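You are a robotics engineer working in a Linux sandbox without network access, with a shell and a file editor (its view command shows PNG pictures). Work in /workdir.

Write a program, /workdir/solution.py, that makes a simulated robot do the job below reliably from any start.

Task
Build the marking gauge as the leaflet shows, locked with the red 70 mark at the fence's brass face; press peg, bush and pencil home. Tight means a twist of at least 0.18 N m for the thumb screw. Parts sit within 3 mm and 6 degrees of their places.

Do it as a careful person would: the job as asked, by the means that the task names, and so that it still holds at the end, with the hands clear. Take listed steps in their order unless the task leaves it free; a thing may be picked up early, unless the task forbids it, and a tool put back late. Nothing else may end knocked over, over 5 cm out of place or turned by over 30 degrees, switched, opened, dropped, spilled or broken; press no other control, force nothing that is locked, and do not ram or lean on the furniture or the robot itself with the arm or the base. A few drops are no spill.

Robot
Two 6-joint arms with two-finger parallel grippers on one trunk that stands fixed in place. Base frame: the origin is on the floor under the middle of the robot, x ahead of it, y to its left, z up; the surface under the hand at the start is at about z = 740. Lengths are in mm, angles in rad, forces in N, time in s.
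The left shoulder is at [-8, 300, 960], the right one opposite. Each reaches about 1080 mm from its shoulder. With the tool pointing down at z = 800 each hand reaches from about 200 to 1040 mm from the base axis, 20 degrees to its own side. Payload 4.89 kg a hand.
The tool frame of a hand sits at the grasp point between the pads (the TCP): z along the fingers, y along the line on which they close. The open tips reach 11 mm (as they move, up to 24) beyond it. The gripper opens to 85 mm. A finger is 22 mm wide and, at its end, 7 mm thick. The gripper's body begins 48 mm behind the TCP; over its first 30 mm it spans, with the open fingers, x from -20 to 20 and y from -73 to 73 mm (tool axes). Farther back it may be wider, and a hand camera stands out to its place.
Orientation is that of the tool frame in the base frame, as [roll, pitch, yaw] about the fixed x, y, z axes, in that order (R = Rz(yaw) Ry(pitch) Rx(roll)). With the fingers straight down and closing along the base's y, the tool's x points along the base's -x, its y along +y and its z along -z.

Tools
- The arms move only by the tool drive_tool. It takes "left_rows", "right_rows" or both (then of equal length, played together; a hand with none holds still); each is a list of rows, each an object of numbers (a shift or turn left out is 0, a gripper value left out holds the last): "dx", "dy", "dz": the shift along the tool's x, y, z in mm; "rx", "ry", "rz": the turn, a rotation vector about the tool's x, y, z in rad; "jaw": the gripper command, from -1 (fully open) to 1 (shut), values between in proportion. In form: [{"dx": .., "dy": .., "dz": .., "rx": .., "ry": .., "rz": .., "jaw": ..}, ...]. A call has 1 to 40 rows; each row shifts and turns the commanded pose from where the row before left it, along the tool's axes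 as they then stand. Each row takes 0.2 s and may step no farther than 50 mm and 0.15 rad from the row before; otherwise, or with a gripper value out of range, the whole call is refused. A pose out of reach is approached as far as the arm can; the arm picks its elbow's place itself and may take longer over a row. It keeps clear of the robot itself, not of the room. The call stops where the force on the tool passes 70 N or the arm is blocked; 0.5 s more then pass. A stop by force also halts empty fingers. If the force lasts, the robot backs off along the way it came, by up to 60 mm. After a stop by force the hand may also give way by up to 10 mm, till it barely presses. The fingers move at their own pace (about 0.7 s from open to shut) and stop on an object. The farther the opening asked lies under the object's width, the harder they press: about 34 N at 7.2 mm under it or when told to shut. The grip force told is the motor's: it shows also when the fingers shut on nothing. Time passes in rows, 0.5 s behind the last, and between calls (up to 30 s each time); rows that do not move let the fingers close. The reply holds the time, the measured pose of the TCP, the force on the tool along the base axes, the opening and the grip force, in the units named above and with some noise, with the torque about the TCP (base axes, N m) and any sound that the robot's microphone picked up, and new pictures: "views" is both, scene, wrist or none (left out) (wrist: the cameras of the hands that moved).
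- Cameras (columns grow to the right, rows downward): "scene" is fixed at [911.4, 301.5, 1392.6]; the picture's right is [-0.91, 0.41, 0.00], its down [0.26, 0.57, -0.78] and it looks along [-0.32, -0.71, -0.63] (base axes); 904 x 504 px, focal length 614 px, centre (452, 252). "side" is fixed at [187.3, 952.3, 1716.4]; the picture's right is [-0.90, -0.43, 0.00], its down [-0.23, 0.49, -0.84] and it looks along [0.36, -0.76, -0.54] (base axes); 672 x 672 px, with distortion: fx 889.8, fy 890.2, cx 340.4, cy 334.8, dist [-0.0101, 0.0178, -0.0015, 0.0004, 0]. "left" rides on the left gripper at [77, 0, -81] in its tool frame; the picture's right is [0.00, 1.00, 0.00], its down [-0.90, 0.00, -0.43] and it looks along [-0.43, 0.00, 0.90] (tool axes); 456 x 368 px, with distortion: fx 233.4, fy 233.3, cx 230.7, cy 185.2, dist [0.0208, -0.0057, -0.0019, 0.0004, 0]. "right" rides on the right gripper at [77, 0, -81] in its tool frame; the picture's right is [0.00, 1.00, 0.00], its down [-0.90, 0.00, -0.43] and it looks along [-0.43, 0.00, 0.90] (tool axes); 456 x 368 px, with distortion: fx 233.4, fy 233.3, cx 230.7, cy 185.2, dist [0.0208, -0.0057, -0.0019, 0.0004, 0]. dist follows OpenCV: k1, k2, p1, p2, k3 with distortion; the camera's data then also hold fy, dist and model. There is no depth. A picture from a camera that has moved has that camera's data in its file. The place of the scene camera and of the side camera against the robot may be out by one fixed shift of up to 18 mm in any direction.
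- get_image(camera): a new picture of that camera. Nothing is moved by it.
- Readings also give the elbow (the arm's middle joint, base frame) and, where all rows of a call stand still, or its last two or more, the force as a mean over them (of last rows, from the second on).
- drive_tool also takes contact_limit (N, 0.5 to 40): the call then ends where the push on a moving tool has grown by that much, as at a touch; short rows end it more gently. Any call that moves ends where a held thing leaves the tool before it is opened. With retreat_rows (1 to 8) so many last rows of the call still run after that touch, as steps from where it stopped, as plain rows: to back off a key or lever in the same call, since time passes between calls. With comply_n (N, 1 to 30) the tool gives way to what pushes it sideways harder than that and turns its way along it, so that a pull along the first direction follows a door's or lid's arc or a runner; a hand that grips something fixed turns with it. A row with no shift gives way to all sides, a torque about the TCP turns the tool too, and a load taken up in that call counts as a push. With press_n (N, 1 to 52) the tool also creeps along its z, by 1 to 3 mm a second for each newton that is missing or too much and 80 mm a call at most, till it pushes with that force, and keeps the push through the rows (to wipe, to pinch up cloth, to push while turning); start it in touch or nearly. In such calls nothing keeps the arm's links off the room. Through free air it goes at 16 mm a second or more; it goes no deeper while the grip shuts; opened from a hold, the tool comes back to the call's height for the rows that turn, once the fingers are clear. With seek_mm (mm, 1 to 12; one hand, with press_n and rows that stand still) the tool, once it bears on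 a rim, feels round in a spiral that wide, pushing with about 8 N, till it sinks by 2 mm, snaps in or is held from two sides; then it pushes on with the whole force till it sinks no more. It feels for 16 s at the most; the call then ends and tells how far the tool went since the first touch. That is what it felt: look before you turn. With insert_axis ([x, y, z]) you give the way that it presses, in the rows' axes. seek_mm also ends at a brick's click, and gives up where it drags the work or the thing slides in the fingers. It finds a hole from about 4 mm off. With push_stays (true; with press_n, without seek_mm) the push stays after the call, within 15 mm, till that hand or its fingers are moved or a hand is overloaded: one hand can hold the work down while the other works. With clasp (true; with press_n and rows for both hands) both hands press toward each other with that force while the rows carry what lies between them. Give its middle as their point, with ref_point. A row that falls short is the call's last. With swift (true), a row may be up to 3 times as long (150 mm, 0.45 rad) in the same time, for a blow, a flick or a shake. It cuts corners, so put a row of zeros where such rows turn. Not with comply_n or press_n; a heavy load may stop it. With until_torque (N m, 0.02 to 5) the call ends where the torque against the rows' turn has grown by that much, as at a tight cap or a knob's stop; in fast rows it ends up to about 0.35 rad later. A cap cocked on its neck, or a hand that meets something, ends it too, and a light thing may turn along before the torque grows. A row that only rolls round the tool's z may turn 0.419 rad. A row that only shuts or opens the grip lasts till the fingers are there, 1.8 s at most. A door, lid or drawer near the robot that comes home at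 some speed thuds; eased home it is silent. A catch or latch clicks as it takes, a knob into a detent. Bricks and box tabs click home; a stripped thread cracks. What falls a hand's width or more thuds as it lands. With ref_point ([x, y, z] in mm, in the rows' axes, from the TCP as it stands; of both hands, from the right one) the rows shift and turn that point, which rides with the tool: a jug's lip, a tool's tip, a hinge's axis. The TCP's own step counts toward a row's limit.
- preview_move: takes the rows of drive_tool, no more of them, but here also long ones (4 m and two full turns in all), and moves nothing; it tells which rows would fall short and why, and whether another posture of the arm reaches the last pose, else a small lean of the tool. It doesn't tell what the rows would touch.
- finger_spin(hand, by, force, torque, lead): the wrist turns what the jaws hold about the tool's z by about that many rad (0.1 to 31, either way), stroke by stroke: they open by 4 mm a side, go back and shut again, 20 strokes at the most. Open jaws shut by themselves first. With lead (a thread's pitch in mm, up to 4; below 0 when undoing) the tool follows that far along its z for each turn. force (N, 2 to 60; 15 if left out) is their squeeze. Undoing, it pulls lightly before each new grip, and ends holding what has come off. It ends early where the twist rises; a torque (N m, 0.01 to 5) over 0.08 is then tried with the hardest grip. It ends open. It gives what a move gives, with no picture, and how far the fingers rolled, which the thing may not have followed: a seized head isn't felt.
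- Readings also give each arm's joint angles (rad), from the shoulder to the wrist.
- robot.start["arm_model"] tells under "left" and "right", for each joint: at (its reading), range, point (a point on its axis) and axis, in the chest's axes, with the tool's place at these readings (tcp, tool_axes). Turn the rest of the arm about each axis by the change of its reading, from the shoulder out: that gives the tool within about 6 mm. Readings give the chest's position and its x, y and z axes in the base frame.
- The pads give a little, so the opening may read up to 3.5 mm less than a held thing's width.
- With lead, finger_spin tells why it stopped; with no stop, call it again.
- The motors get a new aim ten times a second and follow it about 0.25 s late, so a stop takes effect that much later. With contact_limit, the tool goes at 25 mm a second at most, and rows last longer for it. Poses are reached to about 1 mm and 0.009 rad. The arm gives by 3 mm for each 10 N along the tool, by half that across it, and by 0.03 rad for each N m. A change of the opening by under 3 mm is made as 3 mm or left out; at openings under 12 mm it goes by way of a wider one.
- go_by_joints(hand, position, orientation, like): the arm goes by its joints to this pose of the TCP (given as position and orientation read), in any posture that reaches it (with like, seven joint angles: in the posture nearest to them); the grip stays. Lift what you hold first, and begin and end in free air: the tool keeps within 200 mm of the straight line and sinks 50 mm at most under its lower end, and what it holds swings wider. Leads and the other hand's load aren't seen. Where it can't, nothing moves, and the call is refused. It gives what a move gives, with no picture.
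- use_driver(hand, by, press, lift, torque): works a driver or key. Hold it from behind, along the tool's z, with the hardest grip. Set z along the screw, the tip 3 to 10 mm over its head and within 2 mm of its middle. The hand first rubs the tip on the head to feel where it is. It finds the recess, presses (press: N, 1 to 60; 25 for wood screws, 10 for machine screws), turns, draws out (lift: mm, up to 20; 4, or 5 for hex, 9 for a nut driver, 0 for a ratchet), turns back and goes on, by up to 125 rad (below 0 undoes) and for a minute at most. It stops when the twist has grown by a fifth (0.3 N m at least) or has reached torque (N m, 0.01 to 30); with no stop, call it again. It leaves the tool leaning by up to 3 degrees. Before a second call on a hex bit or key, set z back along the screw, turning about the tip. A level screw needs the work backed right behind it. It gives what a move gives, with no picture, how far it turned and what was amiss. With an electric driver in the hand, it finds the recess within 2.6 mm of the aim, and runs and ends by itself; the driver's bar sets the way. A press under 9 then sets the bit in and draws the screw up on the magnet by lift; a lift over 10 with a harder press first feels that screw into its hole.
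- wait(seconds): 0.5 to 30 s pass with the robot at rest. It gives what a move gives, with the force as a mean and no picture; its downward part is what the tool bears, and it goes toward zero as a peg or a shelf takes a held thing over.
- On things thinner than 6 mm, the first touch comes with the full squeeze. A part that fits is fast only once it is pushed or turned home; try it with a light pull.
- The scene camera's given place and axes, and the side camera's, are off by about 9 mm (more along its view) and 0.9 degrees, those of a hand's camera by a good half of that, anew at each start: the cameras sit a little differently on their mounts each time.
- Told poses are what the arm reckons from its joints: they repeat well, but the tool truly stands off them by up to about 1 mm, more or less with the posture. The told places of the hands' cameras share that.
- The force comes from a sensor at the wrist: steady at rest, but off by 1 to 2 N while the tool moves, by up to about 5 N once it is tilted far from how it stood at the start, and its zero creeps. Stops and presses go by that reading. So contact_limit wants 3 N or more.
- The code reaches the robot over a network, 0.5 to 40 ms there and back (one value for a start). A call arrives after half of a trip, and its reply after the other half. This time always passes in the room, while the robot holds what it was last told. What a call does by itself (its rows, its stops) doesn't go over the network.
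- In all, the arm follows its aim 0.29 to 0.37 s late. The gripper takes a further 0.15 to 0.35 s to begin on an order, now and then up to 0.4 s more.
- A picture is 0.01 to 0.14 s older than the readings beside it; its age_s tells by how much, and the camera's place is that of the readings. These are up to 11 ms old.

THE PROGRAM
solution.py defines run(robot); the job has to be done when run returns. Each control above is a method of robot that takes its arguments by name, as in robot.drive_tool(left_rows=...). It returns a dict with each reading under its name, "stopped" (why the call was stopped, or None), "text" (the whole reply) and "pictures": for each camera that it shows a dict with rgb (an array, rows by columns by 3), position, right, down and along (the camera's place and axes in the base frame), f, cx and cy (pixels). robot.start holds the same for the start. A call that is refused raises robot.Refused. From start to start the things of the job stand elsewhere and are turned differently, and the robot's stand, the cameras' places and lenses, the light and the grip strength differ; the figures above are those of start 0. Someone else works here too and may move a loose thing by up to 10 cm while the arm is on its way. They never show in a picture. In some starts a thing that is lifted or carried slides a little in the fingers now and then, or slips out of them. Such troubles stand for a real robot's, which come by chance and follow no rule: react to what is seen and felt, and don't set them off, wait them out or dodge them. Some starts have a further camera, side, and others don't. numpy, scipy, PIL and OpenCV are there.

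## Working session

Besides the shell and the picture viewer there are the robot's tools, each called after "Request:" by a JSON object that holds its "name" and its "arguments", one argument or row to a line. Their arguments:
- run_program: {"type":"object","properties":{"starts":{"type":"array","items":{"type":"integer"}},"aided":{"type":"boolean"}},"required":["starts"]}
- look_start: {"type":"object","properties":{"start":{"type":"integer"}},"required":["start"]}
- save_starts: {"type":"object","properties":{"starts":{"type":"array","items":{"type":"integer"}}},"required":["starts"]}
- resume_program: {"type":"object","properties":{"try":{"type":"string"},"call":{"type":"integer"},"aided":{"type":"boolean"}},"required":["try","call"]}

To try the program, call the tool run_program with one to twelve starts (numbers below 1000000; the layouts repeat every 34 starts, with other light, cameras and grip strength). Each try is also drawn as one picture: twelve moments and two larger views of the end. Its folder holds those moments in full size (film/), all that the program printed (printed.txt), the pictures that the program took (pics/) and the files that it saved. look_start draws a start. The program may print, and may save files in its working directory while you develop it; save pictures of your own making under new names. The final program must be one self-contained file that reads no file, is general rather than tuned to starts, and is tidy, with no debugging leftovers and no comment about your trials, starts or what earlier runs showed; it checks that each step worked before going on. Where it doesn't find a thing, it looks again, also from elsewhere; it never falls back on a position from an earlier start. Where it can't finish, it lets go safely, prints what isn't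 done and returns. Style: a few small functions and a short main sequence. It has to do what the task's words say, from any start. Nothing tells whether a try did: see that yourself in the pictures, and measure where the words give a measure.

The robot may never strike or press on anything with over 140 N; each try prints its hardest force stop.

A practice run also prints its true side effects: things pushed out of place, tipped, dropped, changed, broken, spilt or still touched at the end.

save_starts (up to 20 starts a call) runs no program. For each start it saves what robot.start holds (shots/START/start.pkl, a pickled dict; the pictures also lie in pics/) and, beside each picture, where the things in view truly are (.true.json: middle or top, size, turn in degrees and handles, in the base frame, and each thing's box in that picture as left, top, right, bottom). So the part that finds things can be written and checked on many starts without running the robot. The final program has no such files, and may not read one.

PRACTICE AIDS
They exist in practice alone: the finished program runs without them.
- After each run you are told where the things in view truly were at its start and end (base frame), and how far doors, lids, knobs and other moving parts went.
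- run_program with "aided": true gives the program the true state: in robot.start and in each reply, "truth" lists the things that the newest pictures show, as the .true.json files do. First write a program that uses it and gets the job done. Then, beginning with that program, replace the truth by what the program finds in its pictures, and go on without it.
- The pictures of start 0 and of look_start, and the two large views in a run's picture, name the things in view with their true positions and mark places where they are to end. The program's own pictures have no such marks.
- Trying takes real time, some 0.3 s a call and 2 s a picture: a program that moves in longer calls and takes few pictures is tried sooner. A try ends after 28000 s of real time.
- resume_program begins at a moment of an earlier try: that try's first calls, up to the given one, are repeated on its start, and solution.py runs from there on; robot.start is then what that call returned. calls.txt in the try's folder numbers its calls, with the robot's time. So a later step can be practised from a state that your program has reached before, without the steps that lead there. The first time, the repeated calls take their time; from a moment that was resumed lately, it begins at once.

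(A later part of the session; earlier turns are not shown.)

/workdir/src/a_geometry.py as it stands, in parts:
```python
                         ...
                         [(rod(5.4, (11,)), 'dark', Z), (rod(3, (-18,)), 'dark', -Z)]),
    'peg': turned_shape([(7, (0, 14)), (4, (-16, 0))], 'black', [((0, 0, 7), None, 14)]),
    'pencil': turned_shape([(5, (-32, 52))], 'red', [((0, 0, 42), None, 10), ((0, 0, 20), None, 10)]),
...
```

```bash
cd /workdir && cat src/c_arm.py src/d_bench.py
```

```text
# ---------------------------------------------------------------- the arms

def tip(gap):
    """How far the fingertips reach beyond the TCP."""
    return np.sqrt(55.5 ** 2 - (gap / 2 - 6.3) ** 2) - 31.4


def balls(xs, ys, zs, radius):
    points = box(xs, ys, zs)
    return np.c_[points, np.full(len(points), radius)]


@functools.cache
def hand_balls(gap):
    """The hand as balls (x, y, z, radius) in the tool frame."""
    inner, end = gap / 2, tip(gap)
    knuckle, joint = np.array([inner + 19, end - 53]), np.array([51 + gap * .1, -62 - gap * .25])
    finger = np.vstack([
        balls(np.linspace(-7.5, 7.5, 4), [inner + 3.5], end - np.linspace(3.5, 36, 7), 3.7),
        balls(np.linspace(-5, 5, 3), [inner + 7], end - np.linspace(11, 41, 6), 5.7),
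        balls((-9, 0, 9), [inner + 6], [end - 49], 8), balls((-9, 9), [inner * .6 + 7], [end * .6 - 60], 10),
        *(balls((-8, 8), [y], [z], 12) for y, z in np.linspace(knuckle, joint, 4))])
    return np.vstack([finger, finger * (1, -1, 1, 1), balls([0], (-18, 0, 18), (-66, -80), 20),
                      balls([0], [0], np.arange(-112, -245, -26), 43), balls([-42], (-8, 8), (-88, -108), 17),
                      balls([80], [0], [-94], 22), balls([52], [0], [-108], 12)])


class Arm:
    UPPER, FORE, WRIST, HAND = 425, 392, 100, 242   # link lengths; HAND: from the wrist to the TCP
    SPIN = 2.95                                     # range of the last joint, less a margin

    def __init__(self, robot, side):
        self.robot, self.side = robot, side
        self.base = np.add(robot.start['chest position'], robot.start['arm_model'][side]['point'][0])
        self.inward = 1 if side == 'right' else -1
        self.read(robot.start)
        self.aim, self.wood, self.top = self.pose, None, 740.
        self.load = {}   # the parts in the hand, with their poses in the tool frame
        self.other, self.snapped = None, False
        picture = robot.start['pictures'][side]
        self.mount = frame(np.array([picture['right'], picture['down'], picture['along']])
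                           @ (picture['position'] - self.pose[:3, 3]))

    def read(self, reply):
        self.pose = frame(reply[self.side + '_position'],
                          Rotation.from_euler('xyz', reply[self.side + '_orientation']).as_matrix())
        self.gap = reply[self.side + '_finger_gap']
        self.force = np.array(reply[self.side + '_force'])
        self.torque = np.array(reply[self.side + '_wrist_torque'])
        return reply

    def wrist(self, place, along):
        """The wrist's middle, the way its link points and the normal of the arm's plane."""
        middle = place - self.HAND * along
        out = middle - self.base
        turn = heading(out) - self.inward * np.arcsin(134 / max(np.hypot(*out[:2]), 135))
        normal = np.array([-np.sin(turn), np.cos(turn), 0])
        return middle, unit(np.cross(along, normal)), normal * self.inward

    def spin(self, tool):
        link = self.wrist(tool[:3, 3], tool[:3, 2])[1]
        return np.arctan2(link @ tool[:3, 1], -link @ tool[:3, 0])

    def links(self, tool):
        """The arm as balls when the tool is at this pose, or None if it does not get there."""
        middle, link, normal = self.wrist(tool[:3, 3], tool[:3, 2])
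        end, shoulder = middle - self.WRIST * link, self.base + 134 * normal
        span = np.linalg.norm(end - shoulder)
        if not 215 < span < 808 or abs(self.spin(tool)) > self.SPIN or abs(tool[:3, 2] @ normal) > .9:
            return None
        way, part = unit(end - shoulder), (self.UPPER ** 2 - self.FORE ** 2 + span ** 2) / (2 * span)
        elbow = shoulder + part * way + np.sqrt(self.UPPER ** 2 - part ** 2) * unit(Z - way[2] * way)
        tubes = [(middle + 20 * link, end, 45, 4), (end + 15 * normal, end - 147 * normal, 47, 5),
                 (end - 127 * normal, elbow - 127 * normal, 45, 6), (elbow, elbow - 135 * normal, 62, 3)]
        return np.vstack([np.c_[np.linspace(a, b, n), [radius] * n] for a, b, radius, n in tubes])

    def hand(self, tool=None, gap=None):
        body = hand_balls(round(self.gap if gap is None else gap))
        return np.c_[carry(self.pose if tool is None else tool, body[:, :3]), body[:, 3]]

    def line(self, start, end, step=45, turn=.13):
        """Poses on the way from start to end; the last joint turns evenly and so stays in its range."""
        first, last, tilt = self.spin(start), self.spin(end), swing(start[:3, 2], end[:3, 2])
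        if np.linalg.norm(rotvec(inv(start) @ end)) < .3:
            last = first + (last - first + np.pi) % (2 * np.pi) - np.pi
        count = max(1, int(np.ceil(np.linalg.norm(end[:3, 3] - start[:3, 3]) / step)),
                    int(np.ceil(abs(last - first) / turn)))
        while True:
            poses = [start]
            for share in np.arange(1, count) / count:
                place = start[:3, 3] + share * (end[:3, 3] - start[:3, 3])
                along = frame(turn=tilt * share)[:3, :3] @ start[:3, 2]
                link = self.wrist(place, along)[1]
                poses.append(frame(place, np.array([-link, np.cross(link, along), along]).T)
                             @ frame(turn=Z * (first + share * (last - first))))
            poses.append(end)
            if all(np.trace(a[:3, :3].T @ b[:3, :3]) > 1 + 2 * np.cos(turn * 1.05) for a, b in zip(poses, poses[1:])):
                return poses[1:]
            count += 1 + count // 6

    def drive(self, rows, **options):
        """Plays rows and tells why they were stopped, if they were."""
        reply = self.robot.drive_tool(**{self.side + '_rows': rows}, **options)
        stopped = self.other.read(self.read(reply))['stopped']
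        self.snapped |= 'heard: snap' in reply['text']
        if stopped:
            self.aim, self.other.aim = self.pose, self.other.pose
        return stopped

    def follow(self, poses, **options):
        steps = [inv(a) @ b for a, b in zip([self.aim] + poses, poses)]
        rows = [dict(zip(('dx', 'dy', 'dz', 'rx', 'ry', 'rz'), np.r_[step[:3, 3], rotvec(step)].round(6).tolist()))
                for step in steps]
        self.aim = poses[-1]
        for first in range(0, len(rows), 40):
            if stopped := self.drive(rows[first:first + 40], **options):
                return stopped

    def move(self, *stations, step=45):
        """Goes through free air."""
        poses = [self.aim]
        for station in stations:
            poses += self.line(poses[-1], station, step) + [station]
        stopped = self.follow(poses[1:])
        if stopped or np.linalg.norm(self.pose[:3, 3] - self.aim[:3, 3]) > 12:
            self.aim = self.pose
            raise Trouble(f'the {self.side} arm did not get through: {stopped or "it fell short"}')

    def settle(self, target, point=(0, 0, 0), within=.5):
        """Corrects the pose till a point of the tool is where it should be."""
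        for _ in range(4):
            miss, twist = carry(target, point) - carry(self.pose, point), rotvec(target @ inv(self.pose))
            if np.linalg.norm(miss) < within and np.linalg.norm(twist) < .009:
                break
            twist *= np.linalg.norm(twist) > .007
            self.move(shifted(turned(self.aim, twist, carry(self.aim, point)), miss))
        self.aim = target

    def feel(self, target, force=5, step=3):
        """Goes gently towards the target, and tells whether it touched something on the way."""
        return bool(self.follow(self.line(self.aim, target, step), contact_limit=force))

    def twist(self, by, step=.4, **options):
        """Turns about the tool's axis, and tells whether that was stopped."""
        count = int(abs(by) / step) + 1
        return bool(self.follow([self.aim @ frame(turn=Z * by * (i + 1) / count) for i in range(count)], **options))

    def press(self, force, rows, **options):
        """Pushes straight down."""
        self.drive([{}] * rows, press_n=force, insert_axis=(-self.pose[2, :3]).tolist(), **options)

    def grip(self, gap):
        self.drive([{'jaw': float(np.clip(1 - gap / 42.5, -1, 1))}])

    def look(self):
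        picture = self.robot.get_image(camera=self.side)['pictures'][self.side]
        hands = np.vstack([arm.hand() for arm in (self, self.other)])
        return View(picture, self.pose[:3, 3], self.mount, self.wood, hands)

    def calibrate(self, x, y, yaw):
        """Finds the camera's true mount and the bench's height from views of the bench around x, y."""
        views = []
        for height, turn, pitch in ((200, -70, 0), (200, 70, 0), (130, 70, 0), (130, 0, 28), (130, 0, 0),
                                    (130, 0, -32), (130, -70, 0), (200, 0, 0)):
            self.move(down((x, y, self.top + height), yaw + turn * DEG, pitch * DEG))
            views.append(self.look())
        self.mount, self.top = fit_mount(views, self.mount, (x - 180, x + 180), (y - 200, y + 200), self.top)
        self.wood = np.median([view.wood for view in views], 0)
        return views


# ---------------------------------------------------------------- the bench

class Bench:
    """What is where, and how the hands get about between it."""
    LEAFLET_LEAN, CLUTTER_HEIGHT = 57 * DEG, 62

    def __init__(self, robot):
        self.robot = robot
        self.left, self.right = Arm(robot, 'left'), Arm(robot, 'right')
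        self.left.other, self.right.other = self.right, self.left
        self.top = self.right.top
        self.parts = {}       # where the parts were last seen or left
        self.mounted = []     # those that ride on the beam
        self.lost = set()     # those that have to be looked for
        self.planes = []      # wall and leaflet, as point and normal
        self.clutter = None   # the spots where other things stand

    def pose(self, name):
        if name in self.mounted:
            return self.pose('beam') @ frame(SEATS[name])
        for arm in (self.left, self.right):
            if name in arm.load:
                return arm.pose @ arm.load[name]
        return self.parts[name]

    def covers(self, name):
        """The parts that may hide this one."""
        place = self.pose(name)[:3, 3] if name in self.parts else None
        return [(SHAPES[other], self.pose(other)) for other in self.parts if other != name
                and (place is None or SHAPES[other].distance(self.pose(other), place[None]) < 110)]

    def space(self, balls, without=()):
        """How much room these balls have to spare."""
        points, radius = balls[:, :3], balls[:, 3]
        gaps = [] if 'bench' in without else [points[:, 2] - self.top - 1.5]
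        gaps += [(points - point) @ normal - 4 - radius / 5 for point, normal in self.planes]
        gaps += [SHAPES[name].distance(self.pose(name), points) - 1.5 for name in self.parts if name not in without]
        if self.clutter:
            above = np.maximum(points[:, 2] - self.top - self.CLUTTER_HEIGHT, 0)
            gaps.append(np.hypot(self.clutter.query(points[:, :2], distance_upper_bound=100)[0], above) - 6)
        return (np.min(gaps, 0) - radius).min()

    def room(self, arm, tool, gap=None, load=None, without=()):
        """How much room the arm and its load have to spare with the tool at this pose."""
        links = arm.links(tool)
        if links is None:
            return -99
        body, other, without = np.vstack([arm.hand(tool, gap), links]), arm.other, (*arm.load, *without)
        beside = other.hand() if other.links(other.pose) is None else np.vstack([other.hand(), other.links(other.pose)])
        rooms = [self.space(body, without),
                 (cdist(body[:, :3], beside[:, :3]) - body[:, 3:] - beside[:, 3]).min() - 8]
        for name, pose in (arm.load if load is None else load).items():
            skin = carry(tool @ pose, SHAPES[name].skin)
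            rooms.append(self.space(np.c_[skin, np.zeros(len(skin))], without))
        return min(rooms)

    def go(self, arm, target):
        """Takes the tool to the target by the lowest free way."""
        start = arm.aim
        need = min(12, self.room(arm, start) - 1, self.room(arm, target) - 1)
        middle = down((self.parts['holder'][0, 3] - 250, -230 * arm.inward, 0), arm.inward * 30 * DEG)
        routes = [[]]
        for by_middle, rise in itertools.product((0, 1), (0, 30, 70, 120)):
            level = max(start[2, 3], target[2, 3]) + rise
            routes.append([shifted(pose, Z * (level - pose[2, 3])) for pose in (start, *[middle] * by_middle, target)])
        for route in routes:
            stations = [start, *route, target]
            if all(self.room(arm, pose) > need for a, b in zip(stations, stations[1:]) for pose in arm.line(a, b, 15)):
                return arm.move(*stations[1:], step=30 if arm.load else 45)
        raise Trouble(f'no free way for the {arm.side} arm')

    def park(self, arm):
        self.go(arm, down((450, 300, 1050) if arm is self.left else (self.parts['holder'][0, 3] - 100, -380, 1000)))

    def explore(self):
        """Calibrates the cameras and finds the holder, the room's limits and all parts."""
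        left, right = self.left, self.right
        left.move(down((450, 300, 1050)))
        right.move(down((560, -300, 1010)))
        last = right.calibrate(560, -280, 0)[-1]
        self.top = left.top = right.top
        right.move(down((640, -330, 1020)))
        holder, score = search('holder', [right.look(), last], self.top)
        if score < .5:
            raise Trouble('the holder is not found')
        self.parts, self.planes = {'holder': holder}, []
        views = self.scan()
        holder = self.parts['holder'] = fit(SHAPES['holder'], holder, nearest(views, carry(holder, Y * 84), 3), ON_BENCH)
        x, y = holder[:2, 3]
        point, way = border(views, level_grid((x - 280, x + 40), (y - 230, y - 50), self.top, 2)[:, ::-1])
        self.planes.append((point, np.cross(Z, way)))
        point, way = border(views, level_grid((x + 40, x + 200), (y + 40, y + 360), self.top, 2).swapaxes(0, 1))
        self.planes.append((point, np.cross(Z, way) * np.sin(self.LEAFLET_LEAN) + Z * np.cos(self.LEAFLET_LEAN)))
        grid = level_grid((x - 300, x + 100), (y + 475, y + 640), self.top, 3)
        self.clutter = cKDTree(grid[cv2.morphologyEx(covered(views, grid), cv2.MORPH_OPEN, np.ones((2, 2))) > 0, :2])
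        self.parts.update({name: holder @ frame(Y * HOLES[name]) for name in ('peg', 'pencil')})
        self.park(right)
        left.move(down((x - 270, -100, 1000)))
        left.calibrate(x - 270, -100, -30 * DEG)
        self.park(left)
        self.lost = {name for name in ('fence', 'beam', 'screw', 'bush') if not self.find(name, views)}

    def scan(self, places=None, aside=0):
        """Views from above, by default of the whole bench."""
        x, y = self.parts['holder'][:2, 3]
        whole = [(x + dx, y + dy) for dx, dy in ((-10, 80), (-10, 220), (-10, 360), (-190, 360), (-190, 220), (-190, 80))]
        views = []
        for place in places or whole:
            tool = down((min(place[0] - aside, x), max(place[1] + aside, y + 80), self.top + 190))
            if self.room(self.right, tool) > 10:
                self.go(self.right, tool)
                views.append(self.right.look())
        return views

    def recover(self, name):
        """Looks for a lost part around its last place, and then everywhere."""
        x, y = self.parts[name][:2, 3] if name in self.parts else self.parts['holder'][:2, 3] + (-100, 200)
        views = []
        for places, aside in (([(x + 20, y - 50), (x + 20, y + 50)], 0), (None, 0), (None, 70)):
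            views += self.scan(places, aside)
            if self.find(name, views):
                return self.lost.discard(name)

    def find(self, name, views):
        """Searches the views for a part on the bench, on the beam, or still at its last place."""
        def in_the_open(place):
            return all((place - point) @ normal > 0 for point, normal in self.planes)

        def on_the_beam(place):
            return SHAPES['beam'].distance(self.parts['beam'], place[None])[0] < 20

        shape, covers = SHAPES[name], [(SHAPES[other], self.pose(other)) for other in self.parts if other != name]
        found = [search(name, views, self.top, in_the_open, covers)]
        if shape.round and 'beam' in self.parts and not self.mounted:
            found.append(search(name, views, self.top + 2 * BEAM_TOP, on_the_beam, covers))
        if name in self.parts and (near := nearest(views, self.parts[name][:3, 3], 3)):
            pose = fit(shape, self.parts[name], near, NEARBY, covers=covers)
            found.append((pose, likeness(shape, pose, near, covers)))
        pose, score = max(found, key=lambda option: option[1])
        note('found', name, desc(name, pose), [round(float(option[1]), 2) for option in found])
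        if score > .55:
            wrong_way = name == 'fence' and brass_lead(pose, views) < 0
            self.parts[name] = pose @ frame(turn=Z * np.pi * wrong_way)
        return score > .55
```

```bash
cd /workdir && cat src/e_handling.py
```

```text
# ---------------------------------------------------------------- taking and putting

OPEN = 14    # how much wider than a part the fingers open
HOVER = 60   # how far a hand stays back to look


def back(tool, by=HOVER):
    return tool @ frame(-Z * by)


def closings(shape, pose, axis):
    """The lines along which the fingers can close on a part; without an axis, the radial ones."""
    if axis is None:
        return rod(1, [0]) @ pose[:3, :3].T if abs(pose[2, 2]) > .9 else np.outer((1, -1), unit(np.cross(Z, pose[:3, 2])))
    slants = (0, .15, -.15, .3, -.3) if shape.round else (0,)
    return [unit(pose[:3, :3] @ axis + Z * slant) * sign for sign in (1, -1) for slant in slants]


def grasps(shape, pose, grips):
    """Ways to hold a part: a cost, the tool's pose and the width."""
    shifts = ((0, 0), (0, 3), (0, 7), (5, 5), (-5, 5), (7, 7), (-7, 7))
    for rank, (point, axis, width) in enumerate(grips):
        ways = [(pitch ** 2 / 150 + abs(across) + short,
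                 frame(turn=Y * pitch * DEG) @ frame((across, 0, 13 - tip(width) - short)))
                for pitch in np.arange(-60, 61, 7.5) for across, short in shifts]
        for closing in closings(shape, pose, axis):
            along = unit(closing * closing[2] - Z)
            upright = frame(carry(pose, point), np.array([np.cross(closing, along), closing, along]).T)
            for cost, way in ways if abs(closing[2]) < .4 else ():
                tool = upright @ way
                yield cost + rank * 12 + 40 * abs(closing[2]) + 25 * max(-tool[2, 0], 0), tool, width


def graspable(bench, name, tool, width):
    """Whether the right hand can come in to this pose, close on the part and lift it."""
    arm, wide = bench.right, min(width + OPEN, 85)
    return (all(bench.room(arm, shifted(tool, Z * up), width, {}, (name,)) > 0 for up in (0, 25, 50))
            and all(bench.room(arm, back(tool, by), wide, {}) > by / 15 for by in (0, 15, 35, HOVER)))


def puttable(bench, name, goal, tool, width):
    """Whether the right hand can bring the part down to the goal, let go of it and leave."""
    wide = min(width + OPEN, 85)
    return all(bench.room(bench.right, pose, gap, {}, (name,)) > spare for pose, gap, spare in (
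        (tool, width, 0), (tool, wide, 0), (shifted(tool, Z * 45), width, 6), (back(tool, 25), wide, 0), (back(tool), wide, 4)))


def best_goal(bench, name, goals, hold, width, spin=0):
    """The goal to which the part is best brought with this hold."""
    ends = np.array(goals) @ hold
    fitting = np.flatnonzero((ends[:, 2, 2] < -.45) & (np.abs(ends[:, 2, 1]) < .4))
    for i in sorted(fitting, key=lambda i: abs(bench.right.spin(ends[i]) - spin / 3) + i / 100)[:30]:
        if puttable(bench, name, goals[i], ends[i], width):
            return goals[i]


def choose(bench, name, goals, grips=None):
    """The best hold (the tool's pose in the part's frame) with which the part gets to a goal, its
    width and that goal."""
    pose, options = bench.parts[name], []
    for cost, tool, width in grasps(SHAPES[name], pose, grips or SHAPES[name].grips) if goals else ():
        ends = np.array(goals) @ inv(pose) @ tool
        lean = np.arccos(np.clip(-ends[:, 2, 2].min(), -1, 1)) / DEG
        if lean < 63:
            options.append((cost + lean ** 2 / 150, tool, width))
    for _, tool, width in sorted(options, key=lambda option: option[0]):
        hold = inv(pose) @ tool
        if graspable(bench, name, tool, width):
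            goal = best_goal(bench, name, goals, hold, width, bench.right.spin(tool))
            if goal is not None:
                return hold, width, goal


def all_round(pose):
    """A round part's pose at any turn about its own axis."""
    return [pose @ frame(turn=Z * turn * 15 * DEG) for turn in range(24)]


def vacant(bench, name, pose, margin):
    skin = carry(pose, SHAPES[name].skin)
    return bench.space(np.c_[skin, [margin] * len(skin)], (name, 'bench')) > 0


def free_places(bench, name, suits=lambda: True):
    """Resting poses in the open, of which suits() holds when the part is there."""
    x, now, found = bench.parts['holder'][0, 3], bench.parts[name], []
    for dx, y, yaw in itertools.product((-160, -110, -200), (-300, -250, -350, -200, -400), (135, 225, 90, 270, 45, 315)):
        pose = bench.parts[name] = resting(name, frame((x + dx, y, 0), Z * yaw * DEG) @ stances(name)[0], bench.top)
        if len(found) < 8 and vacant(bench, name, pose, 40) and suits():
            found.append(pose)
    bench.parts[name] = now
    return [turn for pose in found for turn in (all_round(pose) if SHAPES[name].round else [pose])]


def spot(bench, arm, name):
    """Looks at a part from where the hand is, and makes sure that it is where it was thought to be."""
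    shape, covers, old, view = SHAPES[name], bench.covers(name), bench.pose(name), arm.look()
    pose = fit(shape, old, [view], NEARBY, reaches=(8, 6, 4, 3, 2, 2), covers=covers)
    score = likeness(shape, pose, [view], covers)
    note('spot', arm.side, name, desc(name, pose), round(float(score), 2), 'moved', (pose - old)[:3, 3]); truth(name)
    if score < .5 or np.linalg.norm((pose - old)[:3, 3]) > 6:
        bench.lost |= set() if name == 'beam' and bench.mounted else {name}
        raise Trouble(f'the {name} is not where it was')
    bench.parts[name] = pose
    if name == 'fence' and brass_lead(pose, [view]) < -.1:
        bench.parts[name] = pose @ frame(turn=Z * np.pi)
        raise Trouble('the fence has its brass face on the other side')


def close_on(arm, tool, width):
    """Comes in along the tool's axis and grips; tells whether the fingers found that width."""
    arm.move(back(tool, 25))
    arm.settle(back(tool, 25))
    if not arm.feel(tool, 8, 5):
        arm.settle(tool)
        arm.grip(0)
        note('gripped', arm.side, arm.gap, 'of', width, arm.force)
        if abs(arm.gap + 1 - width) < 4:
            return True
        arm.grip(width + OPEN)
    arm.move(back(arm.aim))


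def take(bench, arm, name, hold, width):
    note('take', name, 'hold', hold[:3, 3], 'width', width, 'along', (bench.parts[name] @ hold)[:3, 2] * 10)
    arm.grip(width + OPEN)
    bench.go(arm, back(bench.parts[name] @ hold))
    spot(bench, arm, name)
    tool = bench.parts[name] @ hold
    if not close_on(arm, tool, width):
        bench.lost.add(name)
        raise Trouble(f'the {name} is not in the fingers')
    off = inv(tool) @ arm.pose   # the fingers centre and square the part; the rest of this stays
    arm.load = {name: inv(hold @ frame(off[:3, 3] * (1, 0, 1), rotvec(off) * Y))}


def fetch(bench, name, goals, grips=None):
    """Picks a part up so that it can be brought to one of the goals, which is handed back. If need
    be, it is first moved into the open."""
    def pick(hold, width, goal):
        take(bench, bench.right, name, hold, width)
        bench.right.move(shifted(bench.right.aim, Z * (50 if name in ('peg', 'pencil') else 25)), step=15)
        return goal

    def direct():
        return choose(bench, name, goals, grips)

    if name in bench.lost:
        raise Trouble(f'the {name} is not found')
    if not direct() and (way_out := choose(bench, name, free_places(bench, name, lambda: not goals or direct()))):
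        put(bench, bench.right, pick(*way_out))
    if chosen := direct():
        return pick(*chosen)
    raise Trouble(f'no grip on the {name} is free')


def let_go(bench, arm):
    bench.parts.update({name: arm.pose @ pose for name, pose in arm.load.items()})
    arm.load = {}
    arm.grip(arm.gap + OPEN)
    arm.move(back(arm.aim), step=20)


def put(bench, arm, goal):
    """Sets the held part down on the bench."""
    (name, held), = arm.load.items()
    tool = goal @ inv(held)
    bench.go(arm, shifted(tool, Z * 25))
    arm.move(shifted(tool, Z * 12), step=15)
    arm.feel(shifted(tool, Z * -6), 4, 2)
    let_go(bench, arm)
    bench.parts[name] = goal


def relocate(bench, name, goals):
    put(bench, bench.right, fetch(bench, name, goals))


def tidy(bench):
    """After a mishap: empties the hands, and looks for what is lost."""
    for arm in (bench.left, bench.right):
        for name, held in arm.load.items():
            pose = bench.pose(name)
            if arm.gap < 3:
                let_go(bench, arm)
            elif SHAPES[name].round:
                arm.move(shifted(arm.aim, Z * 40), step=15)
                goal = best_goal(bench, name, free_places(bench, name), inv(held), arm.gap)
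                if goal is None:
                    raise Trouble(f'no place for the {name} is free')
                put(bench, arm, goal)
            else:
                arm.feel(shifted(arm.aim, (resting(name, pose, bench.top - 6) - pose)[:3, 3]), 4, 2)
                let_go(bench, arm)
            bench.parts[name] = resting(name, bench.parts[name], bench.top)
            bench.lost.add(name)
    if bench.lost and not bench.mounted:
        bench.park(bench.left)
    for name in sorted(bench.lost):
        bench.recover(name)
```

```bash
cd /workdir && cat src/f_job.py; cat dev/build.sh dev/hooks.py dev/plan.py dev/fake.py
```

```text
# ---------------------------------------------------------------- the job

FENCE_HOLD = down((0, 0, 9.5))                     # the right hand from above, its camera behind
BEAM_HOLD = down((94.5, 0, 14.5), 0, -52.5 * DEG)  # the left hand at an end, its camera along the scale
STROKE = (-2.9, .7)                                # the right wrist's turns that clear the left hand
PITCH, TIGHT = 1.25, .27                           # the screw's thread (mm) and twist (N m)
# Above its seat: where a part's tip meets its hole, and where the part is let go of. Then its grips.
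ENTRIES = {'screw': (19, 6, [((0, 0, 8), None, 26)]), 'peg': (16, 4, None),
           'bush': (18, 9, [((0, 0, 11), None, 21)]), 'pencil': (40.5, 12, None)}


def lay_out(bench):
    """Stands the fence at the workplace with its brass face to the left, and the beam before it."""
    work = frame((bench.parts['holder'][0, 3] - 330, -230, bench.top + FENCE_TOP), Z * 90 * DEG)
    goals = {'fence': work, 'beam': work @ frame((140, 0, BEAM_TOP - FENCE_TOP))}
    if bench.lost & set(goals):
        raise Trouble('the fence or the beam is not found')
    near_edge = {name: carry(pose, SHAPES[name].points).min(0) - work[:3, 3] for name, pose in bench.parts.items()}
    for name in {'screw', 'bush'} - bench.lost:
        if near_edge[name][0] < 70 or near_edge[name][2] + FENCE_TOP > 8:
            relocate(bench, name, free_places(bench, name))
    for name in sorted(goals, key=lambda name: near_edge[name][0]):
        corners = SHAPES[name].points
        if np.abs(carry(bench.parts[name], corners) - carry(goals[name], corners)).max() > 8:
            relocate(bench, name, [goals[name]] if vacant(bench, name, goals[name], 6) else [])


def pass_beam(bench):
    """The right hand holds the fence, and the left hand pushes the beam through it."""
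    def at(depth, aside=0, up=0):
        return slot @ frame((100 + FACE - depth, aside, up)) @ inv(left.load['beam'])

    left, right = bench.left, bench.right
    lay_out(bench)
    take(bench, right, 'fence', FENCE_HOLD, 65)
    take(bench, left, 'beam', BEAM_HOLD, 22)
    slot = shifted(bench.pose('fence'), Z * (left.top - right.top))
    end = carry(left.load['beam'], X * -100)
    left.move(at(-25), at(-6), step=10)
    left.settle(at(-6), end)
    view, beam = left.look(), bench.pose('beam')
    seen = fit(SHAPES['fence'], slot, [view], (2, 2, .02, .02, .02, .1), covers=[(SHAPES['beam'], beam)])
    seen_beam = fit(SHAPES['beam'], beam, [view], (1, 1, .02, .02, .02, 1), reaches=(4, 3, 2, 2))
    note('slot', slot[:3, 3], 'seen', seen[:3, 3], 'end', carry(beam, X * -100), 'seen', carry(seen_beam, X * -100)); truth('fence', 'beam')
    slot = shifted(slot, (seen - slot)[:3, 3] - carry(seen_beam - beam, X * -100))
    for aside, up in sorted(itertools.product((0, 1.6, -1.6), (0, 1.6, -1.6, 3.2, -3.2)), key=np.linalg.norm):
        left.move(at(-3, aside, up))
        left.settle(at(-3, aside, up), end)
        if not left.feel(at(9, aside, up), 10, 1.5) and not left.feel(at(100 + MARK, aside, up), 20, 5):
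            break
        note('peck failed', aside, up, carry(inv(slot) @ left.pose, end))
        left.move(at(-3, aside, up), step=10)
    else:
        left.move(at(-25))
        raise Trouble('the beam does not go into the fence')
    face = scale_reading(left.look(), bench.pose('beam'))[0]
    note('inserted; face', face, left.force, right.force); truth('fence', 'beam')
    let_go(bench, right)
    bench.parts['beam'], left.load, bench.mounted = bench.parts['fence'], {}, ['fence']


def insert(bench, name):
    """Sets a round part into its hole in the gauge and lets go of it."""
    def at(height):
        return shifted(goal, Z * (height - stop)) @ inv(arm.load[name])

    def height():
        return (bench.pose(name) - goal)[2, 3] + stop

    arm, (mouth, stop, grips) = bench.right, ENTRIES[name]
    goal = fetch(bench, name, all_round(bench.pose('beam') @ frame(SEATS[name] + Z * stop)), grips)
    bench.go(arm, at(mouth + 20))
    arm.move(at(mouth + 8), step=10)
    arm.settle(at(mouth + 8), arm.load[name][:3, 3])
    bench.left.look(); arm.look(); note('over hole', desc(name, bench.pose(name)), 'beam', desc('beam', bench.pose('beam'))); truth(name, 'beam', 'fence')
    if arm.feel(at(stop), 5, 2) and height() > mouth - 6:
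        note('on the rim', height() - mouth)
        arm.press(8, 3, seek_mm=5)
    note('in', height() - mouth, arm.gap)
    if height() > mouth - 6 or arm.gap < 3:
        raise Trouble(f'the {name} does not go into its hole')
    let_go(bench, arm)
    bench.mounted.append(name)


def over(bench, name, height, spin=-1.2):
    """The upright tool with its fingertips this high over the top of a mounted part."""
    tool = down(carry(bench.pose(name), Z * (SHAPES[name].points[:, 2].max() + height + tip(15))))
    return tool @ frame(turn=Z * (spin - bench.right.spin(tool)))


def missing(bench, name):
    bench.mounted.remove(name)
    bench.lost.add(name)
    return Trouble(f'the {name} is not in its hole')


def grip_head(bench, name, raised=0, spin=-1.2):
    width, tool = SHAPES[name].grips[0][2], over(bench, name, raised - 10, spin)
    bench.right.grip(width + OPEN)
    bench.go(bench.right, back(tool, 45))
    if not close_on(bench.right, tool, width):
        raise missing(bench, name)


def set_mark(bench):
    """While the right hand holds the fence by its screw, slides the beam till the mark is at the face.
    Hands back where the mark is on the beam as the left hand sees it."""
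    left = bench.left
    along = (left.pose @ inv(BEAM_HOLD))[:3, 0]
    for _ in range(3):
        face, mark = scale_reading(left.look(), left.pose @ inv(BEAM_HOLD))
        note('face', face, 'mark', mark)
        if mark is not None:
            break
        left.move(shifted(left.aim, along * 5), step=3)
    else:
        raise Trouble('the red mark is not seen')
    for _ in range(5):
        left.move(shifted(left.aim, along * (face - mark)), step=3)
        face = scale_reading(left.look(), left.pose @ inv(BEAM_HOLD))[0]
        note('face', face, 'mark', mark)
        if abs(face - mark) < .6:
            break
    return mark


def run_down(bench):
    """Turns the screw with a light grip, stroke by stroke, till it bears on the beam."""
    arm, stroke = bench.right, STROKE[1] - STROKE[0]
    for _ in range(12):
        arm.grip(22)
        arm.move(shifted(arm.aim, Z * -PITCH * stroke / (2 * np.pi)))
        seated = arm.twist(stroke, until_torque=.1)
        arm.grip(34)
        arm.twist((np.mean(STROKE) if seated else STROKE[0]) - arm.spin(arm.aim))
        if seated:
            return


def tighten(arm):
    """Turns the gripped screw till it is tight, and tells the twist that it took."""
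    arm.drive([{}] * 4)
    zero = arm.torque[2]
    arm.twist(STROKE[1] + .3 - arm.spin(arm.aim), .05, until_torque=.12)
    for _ in range(10):
        arm.drive([{}] * 4)
        note('twist', arm.torque[2] - zero, arm.spin(arm.pose) * 10)
        if arm.torque[2] - zero > TIGHT:
            break
        arm.twist(.05)
    return arm.torque[2] - zero


def lock(bench):
    """Screws the thumb screw in, and tightens it with the mark at the brass face."""
    left, right = bench.left, bench.right
    if 'screw' not in bench.mounted:
        before = scale_reading(left.look(), left.pose @ inv(BEAM_HOLD))[0]
        insert(bench, 'screw')
        slid = scale_reading(left.look(), left.pose @ inv(BEAM_HOLD))[0] - before
        note('slid', slid)
        bench.parts['beam'] = bench.parts['beam'] @ frame(X * np.clip(slid, -6, 6))
    grip_head(bench, 'screw', 4, STROKE[0])
    run_down(bench)
    right.grip(0)
    try:
        for _ in range(3):
            right.twist(np.mean(STROKE) - 1 - right.spin(right.aim))
            mark = set_mark(bench)
            twist = tighten(right)
            off = scale_reading(left.look(), left.pose @ inv(BEAM_HOLD))[0] - mark
            note('locked', twist * 100, 'off', off); truth('fence', 'beam', 'screw')
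            if twist < .22:
                raise Trouble('the screw does not get tight')
            if abs(off) < 1:
                return
        raise Trouble('the mark does not stay at the brass face')
    finally:
        let_go(bench, right)


def sight(bench, name):
    """Lets the gauge stand level, and measures its place from over the hole for this part."""
    left = bench.left
    left.grip(30)
    left.grip(0)
    bench.go(bench.right, down(carry(bench.pose('beam'), SEATS[name]) + (0, 0, 95), 0))
    spot(bench, bench.right, 'beam')


def is_fast(bench, name):
    """Tries a part with a light pull."""
    arm = bench.right
    grip_head(bench, name)
    start = arm.aim
    held = arm.feel(shifted(start, Z * 8), 5, 1)
    if not held:
        arm.feel(start, 8, 1)
    let_go(bench, arm)
    return held


def press_in(bench, name):
    """Puts a part into its hole and presses it with the shut fingers till it snaps home."""
    left, arm = bench.left, bench.right
    if name not in bench.mounted:
        sight(bench, name)
        insert(bench, name)
    arm.grip(0)
    bench.go(arm, over(bench, name, 25))
    arm.settle(over(bench, name, 25))
    arm.snapped, level = False, left.pose
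    touched = arm.feel(over(bench, name, -6), 4, 2)
    note('touch', (arm.pose - over(bench, name, 0))[2, 3])
    for force in (30, 36, 42) * touched:
        arm.press(force, 12)
        if arm.snapped:
            break
    truth(name, 'beam')
    arm.follow(arm.line(arm.aim, shifted(arm.aim, Z * 60), 12))
    arm.aim = arm.pose
    left.settle(level)
    if not touched:
        raise missing(bench, name)
    if not arm.snapped and not is_fast(bench, name):
        raise Trouble(f'the {name} is not pressed home')


def turn_gauge(bench):
    """Turns the gauge by its screw, in the tightening sense, so that the left hand gets the peg's end."""
    left, right = bench.left, bench.right
    grip_head(bench, 'screw', 0, STROKE[0] + .2)
    if bench.parts['beam'][1, 0] > 0:
        let_go(bench, left)
        right.twist(np.pi, .2)
        bench.parts['beam'] = bench.parts['beam'] @ frame(turn=Z * np.pi)
    try:
        left.grip(22 + OPEN)
        beam = bench.parts['beam']
        spot(bench, left, 'beam')
        beam, bench.parts['beam'] = bench.parts['beam'], beam
        if not close_on(left, shifted(beam, Z * (left.top - right.top)) @ frame(turn=Z * np.pi) @ BEAM_HOLD, 22):
            raise Trouble('the left hand did not get hold of the gauge')
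    finally:
        let_go(bench, right)


STEPS = [('finding the parts', Bench.explore), ('beam through the fence', pass_beam),
         ('thumb screw tight at the mark', lock), ('peg', lambda bench: press_in(bench, 'peg')),
         ('turning the gauge', turn_gauge), ('bush', lambda bench: press_in(bench, 'bush')),
         ('pencil', lambda bench: press_in(bench, 'pencil'))]


def attempt(bench, *actions, times=6):
    """Does the actions, and after a mishap all of them anew; tells whether they got done."""
    for _ in range(times):
        try:
            for action in actions:
                action(bench)
            return True
        except (Trouble, bench.robot.Refused) as trouble:
            note('TROUBLE', trouble)
            print(f'Mishap: {trouble}.')


def leave(bench):
    """Lets go of everything and takes the hands away."""
    for arm in (bench.right, bench.left):
        let_go(bench, arm)
        arm.move(shifted(arm.aim, Z * 60))


def run(robot):
    bench = Bench(robot)
    for number, (_, step) in enumerate(STEPS):
        note('STEP', _)
        if not attempt(bench, tidy, step):
            print('Not done:', '; '.join(words for words, _ in STEPS[number:]))
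            attempt(bench, tidy, times=1)
            break
        save_state(bench, f'step{number}')
    attempt(bench, leave, times=2)
#!/bin/bash
# usage: build.sh [extra main file]   (with hooks)
cd /workdir; cat src/*.py $1 dev/hooks.py > solution.py; python3 -c "import ast;ast.parse(open('solution.py').read())"


# ---- development hooks
import pickle as _pk, sys as _sys, time as _time, traceback as _tb
_LOG=dict(views=[],notes=[]); _out=None; _TRUTH={}
def note(*a):
    np.set_printoptions(precision=1,suppress=True,linewidth=200)
    print(f'[{_W.n} t{_W.clock:.0f}]',*a,file=_out); _out.flush()
def desc(name,T):
    if T is None: return 'None'
    s=SHAPES[name]; mid=(s.points.min(0)+s.points.max(0))/2 if name!='holder' else np.zeros(3)
    yaw=heading(-T[:3,2]) if s.round else heading(T[:3,0])
    return f'{np.round(carry(T,mid),1)} yaw {yaw/DEG:.1f} tilt {angle(T[:3,2],Z)/DEG:.1f}'
class _W:
    n=0; clock=0; last=None
    def __init__(s,r): s._r=r; s.start=r.start; s.Refused=r.Refused
    def __getattr__(s,k):
        def f(**kw):
            r=getattr(s._r,k)(**kw); _W.n+=1
            if 'clock' in r: _W.clock=r['clock']; _W.last=r
            if 'truth' in r: _TRUTH.update({t['name']:t for t in (r['truth']['things'] if isinstance(r['truth'],dict) else r['truth'])})
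            known=('clock','left_','right_','chest','left joints','right joints','taken')
            extra=[l for l in r['text'].split('\n') if l.strip() and not l.startswith(known)]
            opts={a:(np.round(b,2).tolist() if isinstance(b,list) else b) for a,b in kw.items() if not a.endswith('rows') and a!='camera'}
            if extra or (opts and k!='get_image'):
                h='left' if 'left_rows' in kw or kw.get('hand')=='left' else 'right'
                note('   ',k,h,opts,r.get(h+'_position'),'F',r.get(h+'_force'),'M',r.get(h+'_wrist_torque'),'gap',r.get(h+'_finger_gap'),' | '.join(extra).replace('the force on the tool changed by as much as was asked; the commanded pose now lies on the row\'s line, as far along as the tool got','TOUCH')[:900])
            return r
        return f
_look=Arm.look
def _looked(self):
    init=View.__init__
    def spy(v,picture,tcp,mount,wood=None,hands=()):
        _LOG['views'].append(dict(n=_W.n,side=self.side,picture=picture,tcp=tcp,mount=mount,wood=wood,hands=np.array(hands,np.float32),top=self.top,tool=self.pose,gap=self.gap,truth=dict(_TRUTH))); v.n=_W.n
        init(v,picture,tcp,mount,wood,hands)
    View.__init__=spy
    try: return _look(self)
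    finally: View.__init__=init
Arm.look=_looked
_run=run
def run(robot):
    global _out
    _out=open('notes.txt','w'); t=_time.time()
    try: _run(_W(robot))
    except Exception:
        note(_tb.format_exc()); print('CRASH',_tb.format_exc()[-300:])
    finally:
        note('real',_time.time()-t); _pk.dump(_LOG,open('log.pkl','wb'))
def save_state(bench,name):
    st=dict(parts=bench.parts,planes=bench.planes,clutter=bench.clutter,top=bench.top,extra={k:v for k,v in vars(bench).items() if k not in ('robot','left','right')},arms={a.side:{k:v for k,v in vars(a).items() if k not in ('robot','other')} for a in (bench.left,bench.right)})
    _pk.dump(st,open(name+'.state','wb')); note('STATE',name,'saved at call',_W.n)
def load_state(robot,path):
    st=_pk.load(open(path,'rb')); full=_pk.load(open('/workdir/shots/0/start.pkl','rb'))
    keep=robot.start; robot.start=full; bench=Bench(robot); robot.start=keep
    vars(bench).update(st['extra'])
    for a in (bench.left,bench.right): vars(a).update(st['arms'][a.side])
    return bench
def truth(*names):
    for n in names:
        t=_TRUTH.get(dict(fence='gauge fence',beam='gauge beam',screw='thumb screw',bush='pencil bush',peg='stop peg',pencil='pencil stub')[n])
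        if t: note('   TRUE',n,t['centre'],t['yaw'],t['tilt'],{k:v for k,v in t.items() if k not in ('name','centre','yaw','tilt','size','box')})
exec(open('/workdir/dev/fake.py').read())
LOG=[]
def note(*a):
    if a[0] in('take',): LOG.append(f"{a[1]}({np.degrees(np.arccos(min(1,-a[-1][2]/10))):.0f},{a[5]})")
    if a[0]=='TROUBLE': LOG.append('TROUBLE '+str(a[1]))
def truth(*a): pass
def save_state(*a): pass
def drive(self,rows,**o):
    self.pose=self.aim; self.rows=getattr(self,'rows',0)+len(rows)+2.5
    if 'jaw' in rows[0]:
        g=(1-rows[0]['jaw'])*42.5; self.gap=max(g,getattr(self,'want',0)) if g<1 else g
    if 'press_n' in o: self.snapped=True
Arm.drive=drive; Arm.look=lambda s:None
_c=close_on
def close_on(arm,tool,width):
    arm.want=width; r=_c(arm,tool,width); arm.want=0; return r
def spot(*a): pass
def scale_reading(*a): return 15,15
def fit(shape,pose,*a,**k): return pose
def tighten(arm): return .3
_f=Arm.feel
def feel(self,target,force=5,step=3):
    _f(self,target,force,step); return force==4
Arm.feel=feel
def sim(st):
    b=fake(st); b.robot.Refused=Trouble; LOG.clear(); t0=time.time()
    b.left.aim=b.left.pose; b.right.pose=b.right.aim=down((b.parts['holder'][0,3]-100,-380,1000))
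    for name,step in STEPS[1:]:
        if not attempt(b,step,times=1): break
    print(st,' '.join(LOG),f'rows {b.right.rows*.2:.0f}s cpu {time.time()-t0:.0f}s',flush=True)
if __name__=='__main__':
    for st in (map(int,sys.argv[1:]) if sys.argv[1:] else range(34)): sim(st)
exec(open('/workdir/dev/common.py').read())
def note(*a): print(*a)
class R: pass
def alltruth(st):
    th={}
    for f in glob.glob(f'/workdir/shots/{st%34}/pics/*.true.json'):
        for t in json.load(open(f))['things']: th[t['name']]=t
    return th
def truepose(name,t):
    s=SHAPES[name]; mid=(s.points.min(0)+s.points.max(0))/2
    if s.round: T=frame(turn=Z*(t['yaw']+180)*DEG)@frame(turn=Y*t['tilt']*DEG)
    else: T=frame(turn=Z*t['yaw']*DEG)
    return shifted(T,np.array(t['centre'])-carry(T,mid))
FOOT={3:(74,86,6),8:(102,50,-4.4),11:(102,40,-4),26:(122,40,.8),29:(122,190,1.3),5:(110,40,1.8),23:(108,70,-2.5),31:(122,40,-1.8),0:(108,100,3.3),21:(122,40,-6.7)}
def fake(st):
    r=R(); r.start=pickle.load(open(f'/workdir/shots/{st}/start.pkl','rb'))
    b=Bench(r); t=truth0(st); x,y,_=t['peg']['centre']; b.top=740.
    h=b.parts['holder']=frame((x,y,776))
    for n in ('peg','pencil'): b.parts[n]=h@frame(Y*HOLES[n])
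    for n in ('fence','beam','screw','bush'): b.parts[n]=truepose(n,t[n])
    fx,fy,sl=FOOT.get(st,(100,190,0)); way=unit(np.array([sl,100,0.]))
    b.planes=[(np.array([x,y-141,740.]),Y),(np.array([x+fx,y+fy,740.]),np.cross(Z,way)*np.sin(b.LEAFLET_LEAN)+Z*np.cos(b.LEAFLET_LEAN))]
    b.clutter=cKDTree(np.vstack([rod(21,[0],x+dx,y+dy) for dx in (-135,-57,21) for dy in (505,583)]+[rod(14,[0],x-205,y+543)])[:,:2])
    b.left.pose=b.left.aim=down((450,300,1050)); b.right.pose=b.right.aim=down((x-190,y+80,930))
    return b
```

```bash
cd /workdir && sed -i "s/'peg': turned_shape(\[(7, (0, 14)), (4, (-16, 0))\], 'black', \[((0, 0, 7), None, 14)\])/'peg': turned_shape([(7, (0, 14)), (4, (-16, 0))], 'black', [((0, 0, 15), None, 14), ((0, 0, 7), None, 14)])/" src/a_geometry.py && grep -n "'peg': turned" src/a_geometry.py && cat dev/common.py && export OMP_NUM_THREADS=1 && (timeout 560 python3 dev/plan.py $(seq 0 2 33) > /tmp/p0.txt 2>&1 & timeout 560 python3 dev/plan.py $(seq 1 2 33) > /tmp/p1.txt 2>&1; wait; cat /tmp/p0.txt /tmp/p1.txt | sort -n)
```

```text
154:    'peg': turned_shape([(7, (0, 14)), (4, (-16, 0))], 'black', [((0, 0, 15), None, 14), ((0, 0, 7), None, 14)]),
import pickle,sys,time,glob,json
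exec(''.join(open(f).read() for f in sorted(glob.glob('/workdir/src/*.py'))))
from PIL import Image,ImageDraw
np.set_printoptions(precision=1,suppress=True,linewidth=160)
def desc(name,T):
    if T is None: return 'None'
    s=SHAPES[name]; mid=(s.points.min(0)+s.points.max(0))/2 if name!='holder' else np.zeros(3)
    yaw=heading(-T[:3,2]) if s.round else heading(T[:3,0])
    return f'{carry(T,mid)} yaw {yaw/DEG:.1f} tilt {angle(T[:3,2],Z)/DEG:.1f}'
def overlay(view,rgb,items,scale=3,crop=None):
    im=Image.fromarray((255*(rgb/255.)**.75).astype(np.uint8)).resize((rgb.shape[1]*scale,rgb.shape[0]*scale),Image.BICUBIC); d=ImageDraw.Draw(im); al=[]
    for name,T in items:
        for c,_,px,n in outlines(SHAPES[name],T,view):
            for u,v in (px+.5)*scale: d.rectangle((u-.6,v-.6,u+.6,v+.6),fill=(0,255,255)); al.append((u,v))
    if crop and al:
        al=np.array(al); c=(al.min(0)+al.max(0))/2; im=im.crop((int(c[0]-crop/2),int(c[1]-crop/2),int(c[0]+crop/2),int(c[1]+crop/2)))
    return im
def sheet(ims,W=1500,name='/tmp/a.png'):
    x=y=h=0; S=Image.new('RGB',(W,4000))
    for im in ims:
        if x+im.width>W: x=0;y+=h;h=0
        S.paste(im,(x,y)); x+=im.width+4; h=max(h,im.height+4)
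    S.crop((0,0,W,y+h)).save(name)
def truth0(st):
    th={}
    for f in glob.glob(f'/workdir/shots/{st%34}/pics/*.true.json'):
        for t in json.load(open(f))['things']: th[t['name']]=t
    return {k:th[v] for k,v in dict(fence='gauge fence',beam='gauge beam',screw='thumb screw',bush='pencil bush',peg='stop peg',pencil='pencil stub').items()}
0 beam(0,22) fence(23,30) fence(0,65) beam(52,22) screw(30,26) peg(15,14) bush(37,21) pencil(8,10) rows 276s cpu 3s
Mishap: no grip on the bush is free.
1 fence(0,65) beam(15,22) fence(0,65) beam(52,22) screw(30,26) peg(8,14) bush(37,21) pencil(0,10) rows 282s cpu 4s
2 beam(0,22) fence(7,65) fence(0,65) beam(52,22) screw(38,26) peg(15,14) bush(23,21) pencil(0,10) rows 277s cpu 2s
3 bush(8,21) fence(0,65) beam(0,22) fence(0,65) beam(52,22) screw(30,26) peg(15,14) bush(38,21) pencil(0,10) rows 306s cpu 3s
4 beam(0,22) fence(0,65) fence(0,65) beam(52,22) screw(30,26) peg(15,14) bush(37,21) pencil(8,10) rows 267s cpu 3s
5 fence(0,65) beam(0,22) fence(0,65) beam(52,22) screw(30,26) peg(15,14) bush(52,15) bush(30,21) pencil(8,10) rows 287s cpu 12s
6 beam(0,22) fence(30,65) fence(0,65) beam(52,22) screw(38,26) peg(15,14) bush(37,21) pencil(0,10) rows 285s cpu 3s
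7 fence(0,65) beam(0,22) fence(0,65) beam(52,22) screw(30,26) peg(15,14) bush(0,21) bush(38,21) pencil(8,10) rows 280s cpu 3s
8 fence(23,30) beam(30,22) fence(0,65) beam(52,22) screw(30,26) peg(15,14) bush(0,21) bush(38,21) pencil(8,10) rows 285s cpu 6s
9 beam(0,22) fence(0,65) fence(0,65) beam(52,22) screw(45,26) peg(15,14) bush(23,21) pencil(8,10) rows 268s cpu 2s
10 fence(0,65) beam(0,22) fence(0,65) beam(52,22) screw(45,26) peg(15,14) bush(37,21) pencil(8,10) rows 274s cpu 2s
11 beam(0,22) fence(0,65) fence(0,65) beam(52,22) screw(45,26) peg(8,14) bush(37,21) pencil(0,10) rows 280s cpu 2s
12 fence(0,65) beam(0,22) fence(0,65) beam(52,22) screw(45,26) peg(8,14) bush(0,21) bush(38,21) pencil(0,10) rows 290s cpu 3s
13 fence(0,65) beam(0,22) fence(0,65) beam(52,22) screw(0,26) screw(45,26) peg(15,14) bush(37,21) pencil(0,10) rows 295s cpu 3s
14 fence(8,65) beam(0,22) fence(0,65) beam(52,22) screw(45,26) peg(15,14) bush(0,21) bush(38,21) pencil(8,10) rows 283s cpu 3s
15 fence(0,65) beam(0,22) fence(0,65) beam(52,22) screw(0,26) screw(45,26) peg(15,14) bush(52,21) bush(23,21) pencil(8,10) rows 300s cpu 5s
16 fence(0,65) beam(0,22) fence(0,65) beam(52,22) screw(45,26) peg(15,14) bush(38,21) pencil(8,10) rows 266s cpu 2s
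17 fence(0,65) beam(0,22) fence(0,65) beam(52,22) screw(0,26) screw(38,26) peg(15,14) bush(37,21) pencil(8,10) rows 282s cpu 3s
18 fence(0,65) beam(0,22) fence(0,65) beam(52,22) screw(0,26) screw(45,26) peg(8,14) bush(30,21) pencil(0,10) rows 291s cpu 3s
19 beam(0,22) fence(0,65) fence(0,65) beam(52,22) screw(45,26) peg(15,14) bush(37,21) pencil(0,10) rows 269s cpu 2s
20 beam(0,22) fence(0,65) fence(0,65) beam(52,22) screw(30,26) screw(45,26) peg(15,14) bush(37,21) pencil(0,10) rows 296s cpu 4s
21 fence(0,65) beam(8,22) fence(0,65) beam(52,22) screw(30,26) peg(15,14) bush(23,21) pencil(8,10) rows 268s cpu 3s
22 fence(0,65) beam(0,22) fence(0,65) beam(52,22) screw(45,26) peg(15,14) bush(23,21) pencil(8,10) rows 277s cpu 2s
23 beam(0,22) fence(0,65) fence(0,65) beam(52,22) screw(15,26) screw(45,26) peg(15,14) bush(30,21) pencil(8,10) rows 290s cpu 5s
24 beam(0,22) fence(0,65) fence(0,65) beam(52,22) screw(45,26) peg(8,14) bush(37,21) pencil(0,10) rows 273s cpu 2s
25 fence(0,65) beam(0,22) fence(0,65) beam(52,22) screw(38,26) peg(15,14) bush(37,21) pencil(8,10) rows 278s cpu 3s
26 beam(0,22) fence(0,65) fence(0,65) beam(52,22) screw(30,26) peg(15,14) bush(23,21) pencil(8,10) rows 267s cpu 3s
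27 fence(0,65) beam(0,22) fence(0,65) beam(52,22) screw(38,26) peg(15,14) bush(30,21) pencil(8,10) rows 269s cpu 3s
28 beam(0,22) fence(0,65) fence(0,65) beam(52,22) screw(0,26) screw(45,26) peg(15,14) bush(38,21) pencil(8,10) rows 292s cpu 4s
29 beam(0,22) fence(0,65) fence(0,65) beam(52,22) screw(38,40) screw(45,26) peg(8,14) bush(37,21) pencil(0,10) rows 295s cpu 4s
30 fence(8,30) beam(0,22) fence(0,65) beam(52,22) screw(38,26) peg(15,14) bush(37,21) pencil(8,10) rows 274s cpu 3s
31 fence(0,65) beam(0,22) fence(0,65) beam(52,22) screw(30,26) peg(8,14) bush(37,21) pencil(0,10) rows 266s cpu 3s
32 fence(0,65) beam(0,22) fence(0,65) beam(52,22) screw(0,26) screw(38,26) peg(15,14) bush(0,21) bush(38,21) pencil(0,10) rows 309s cpu 4s
33 fence(0,65) beam(0,22) fence(0,65) beam(52,22) screw(45,26) peg(8,14) TROUBLE no grip on the bush is free rows 211s cpu 4s
```

```bash
cd /workdir && dev/build.sh
```

```text
(no output)
```

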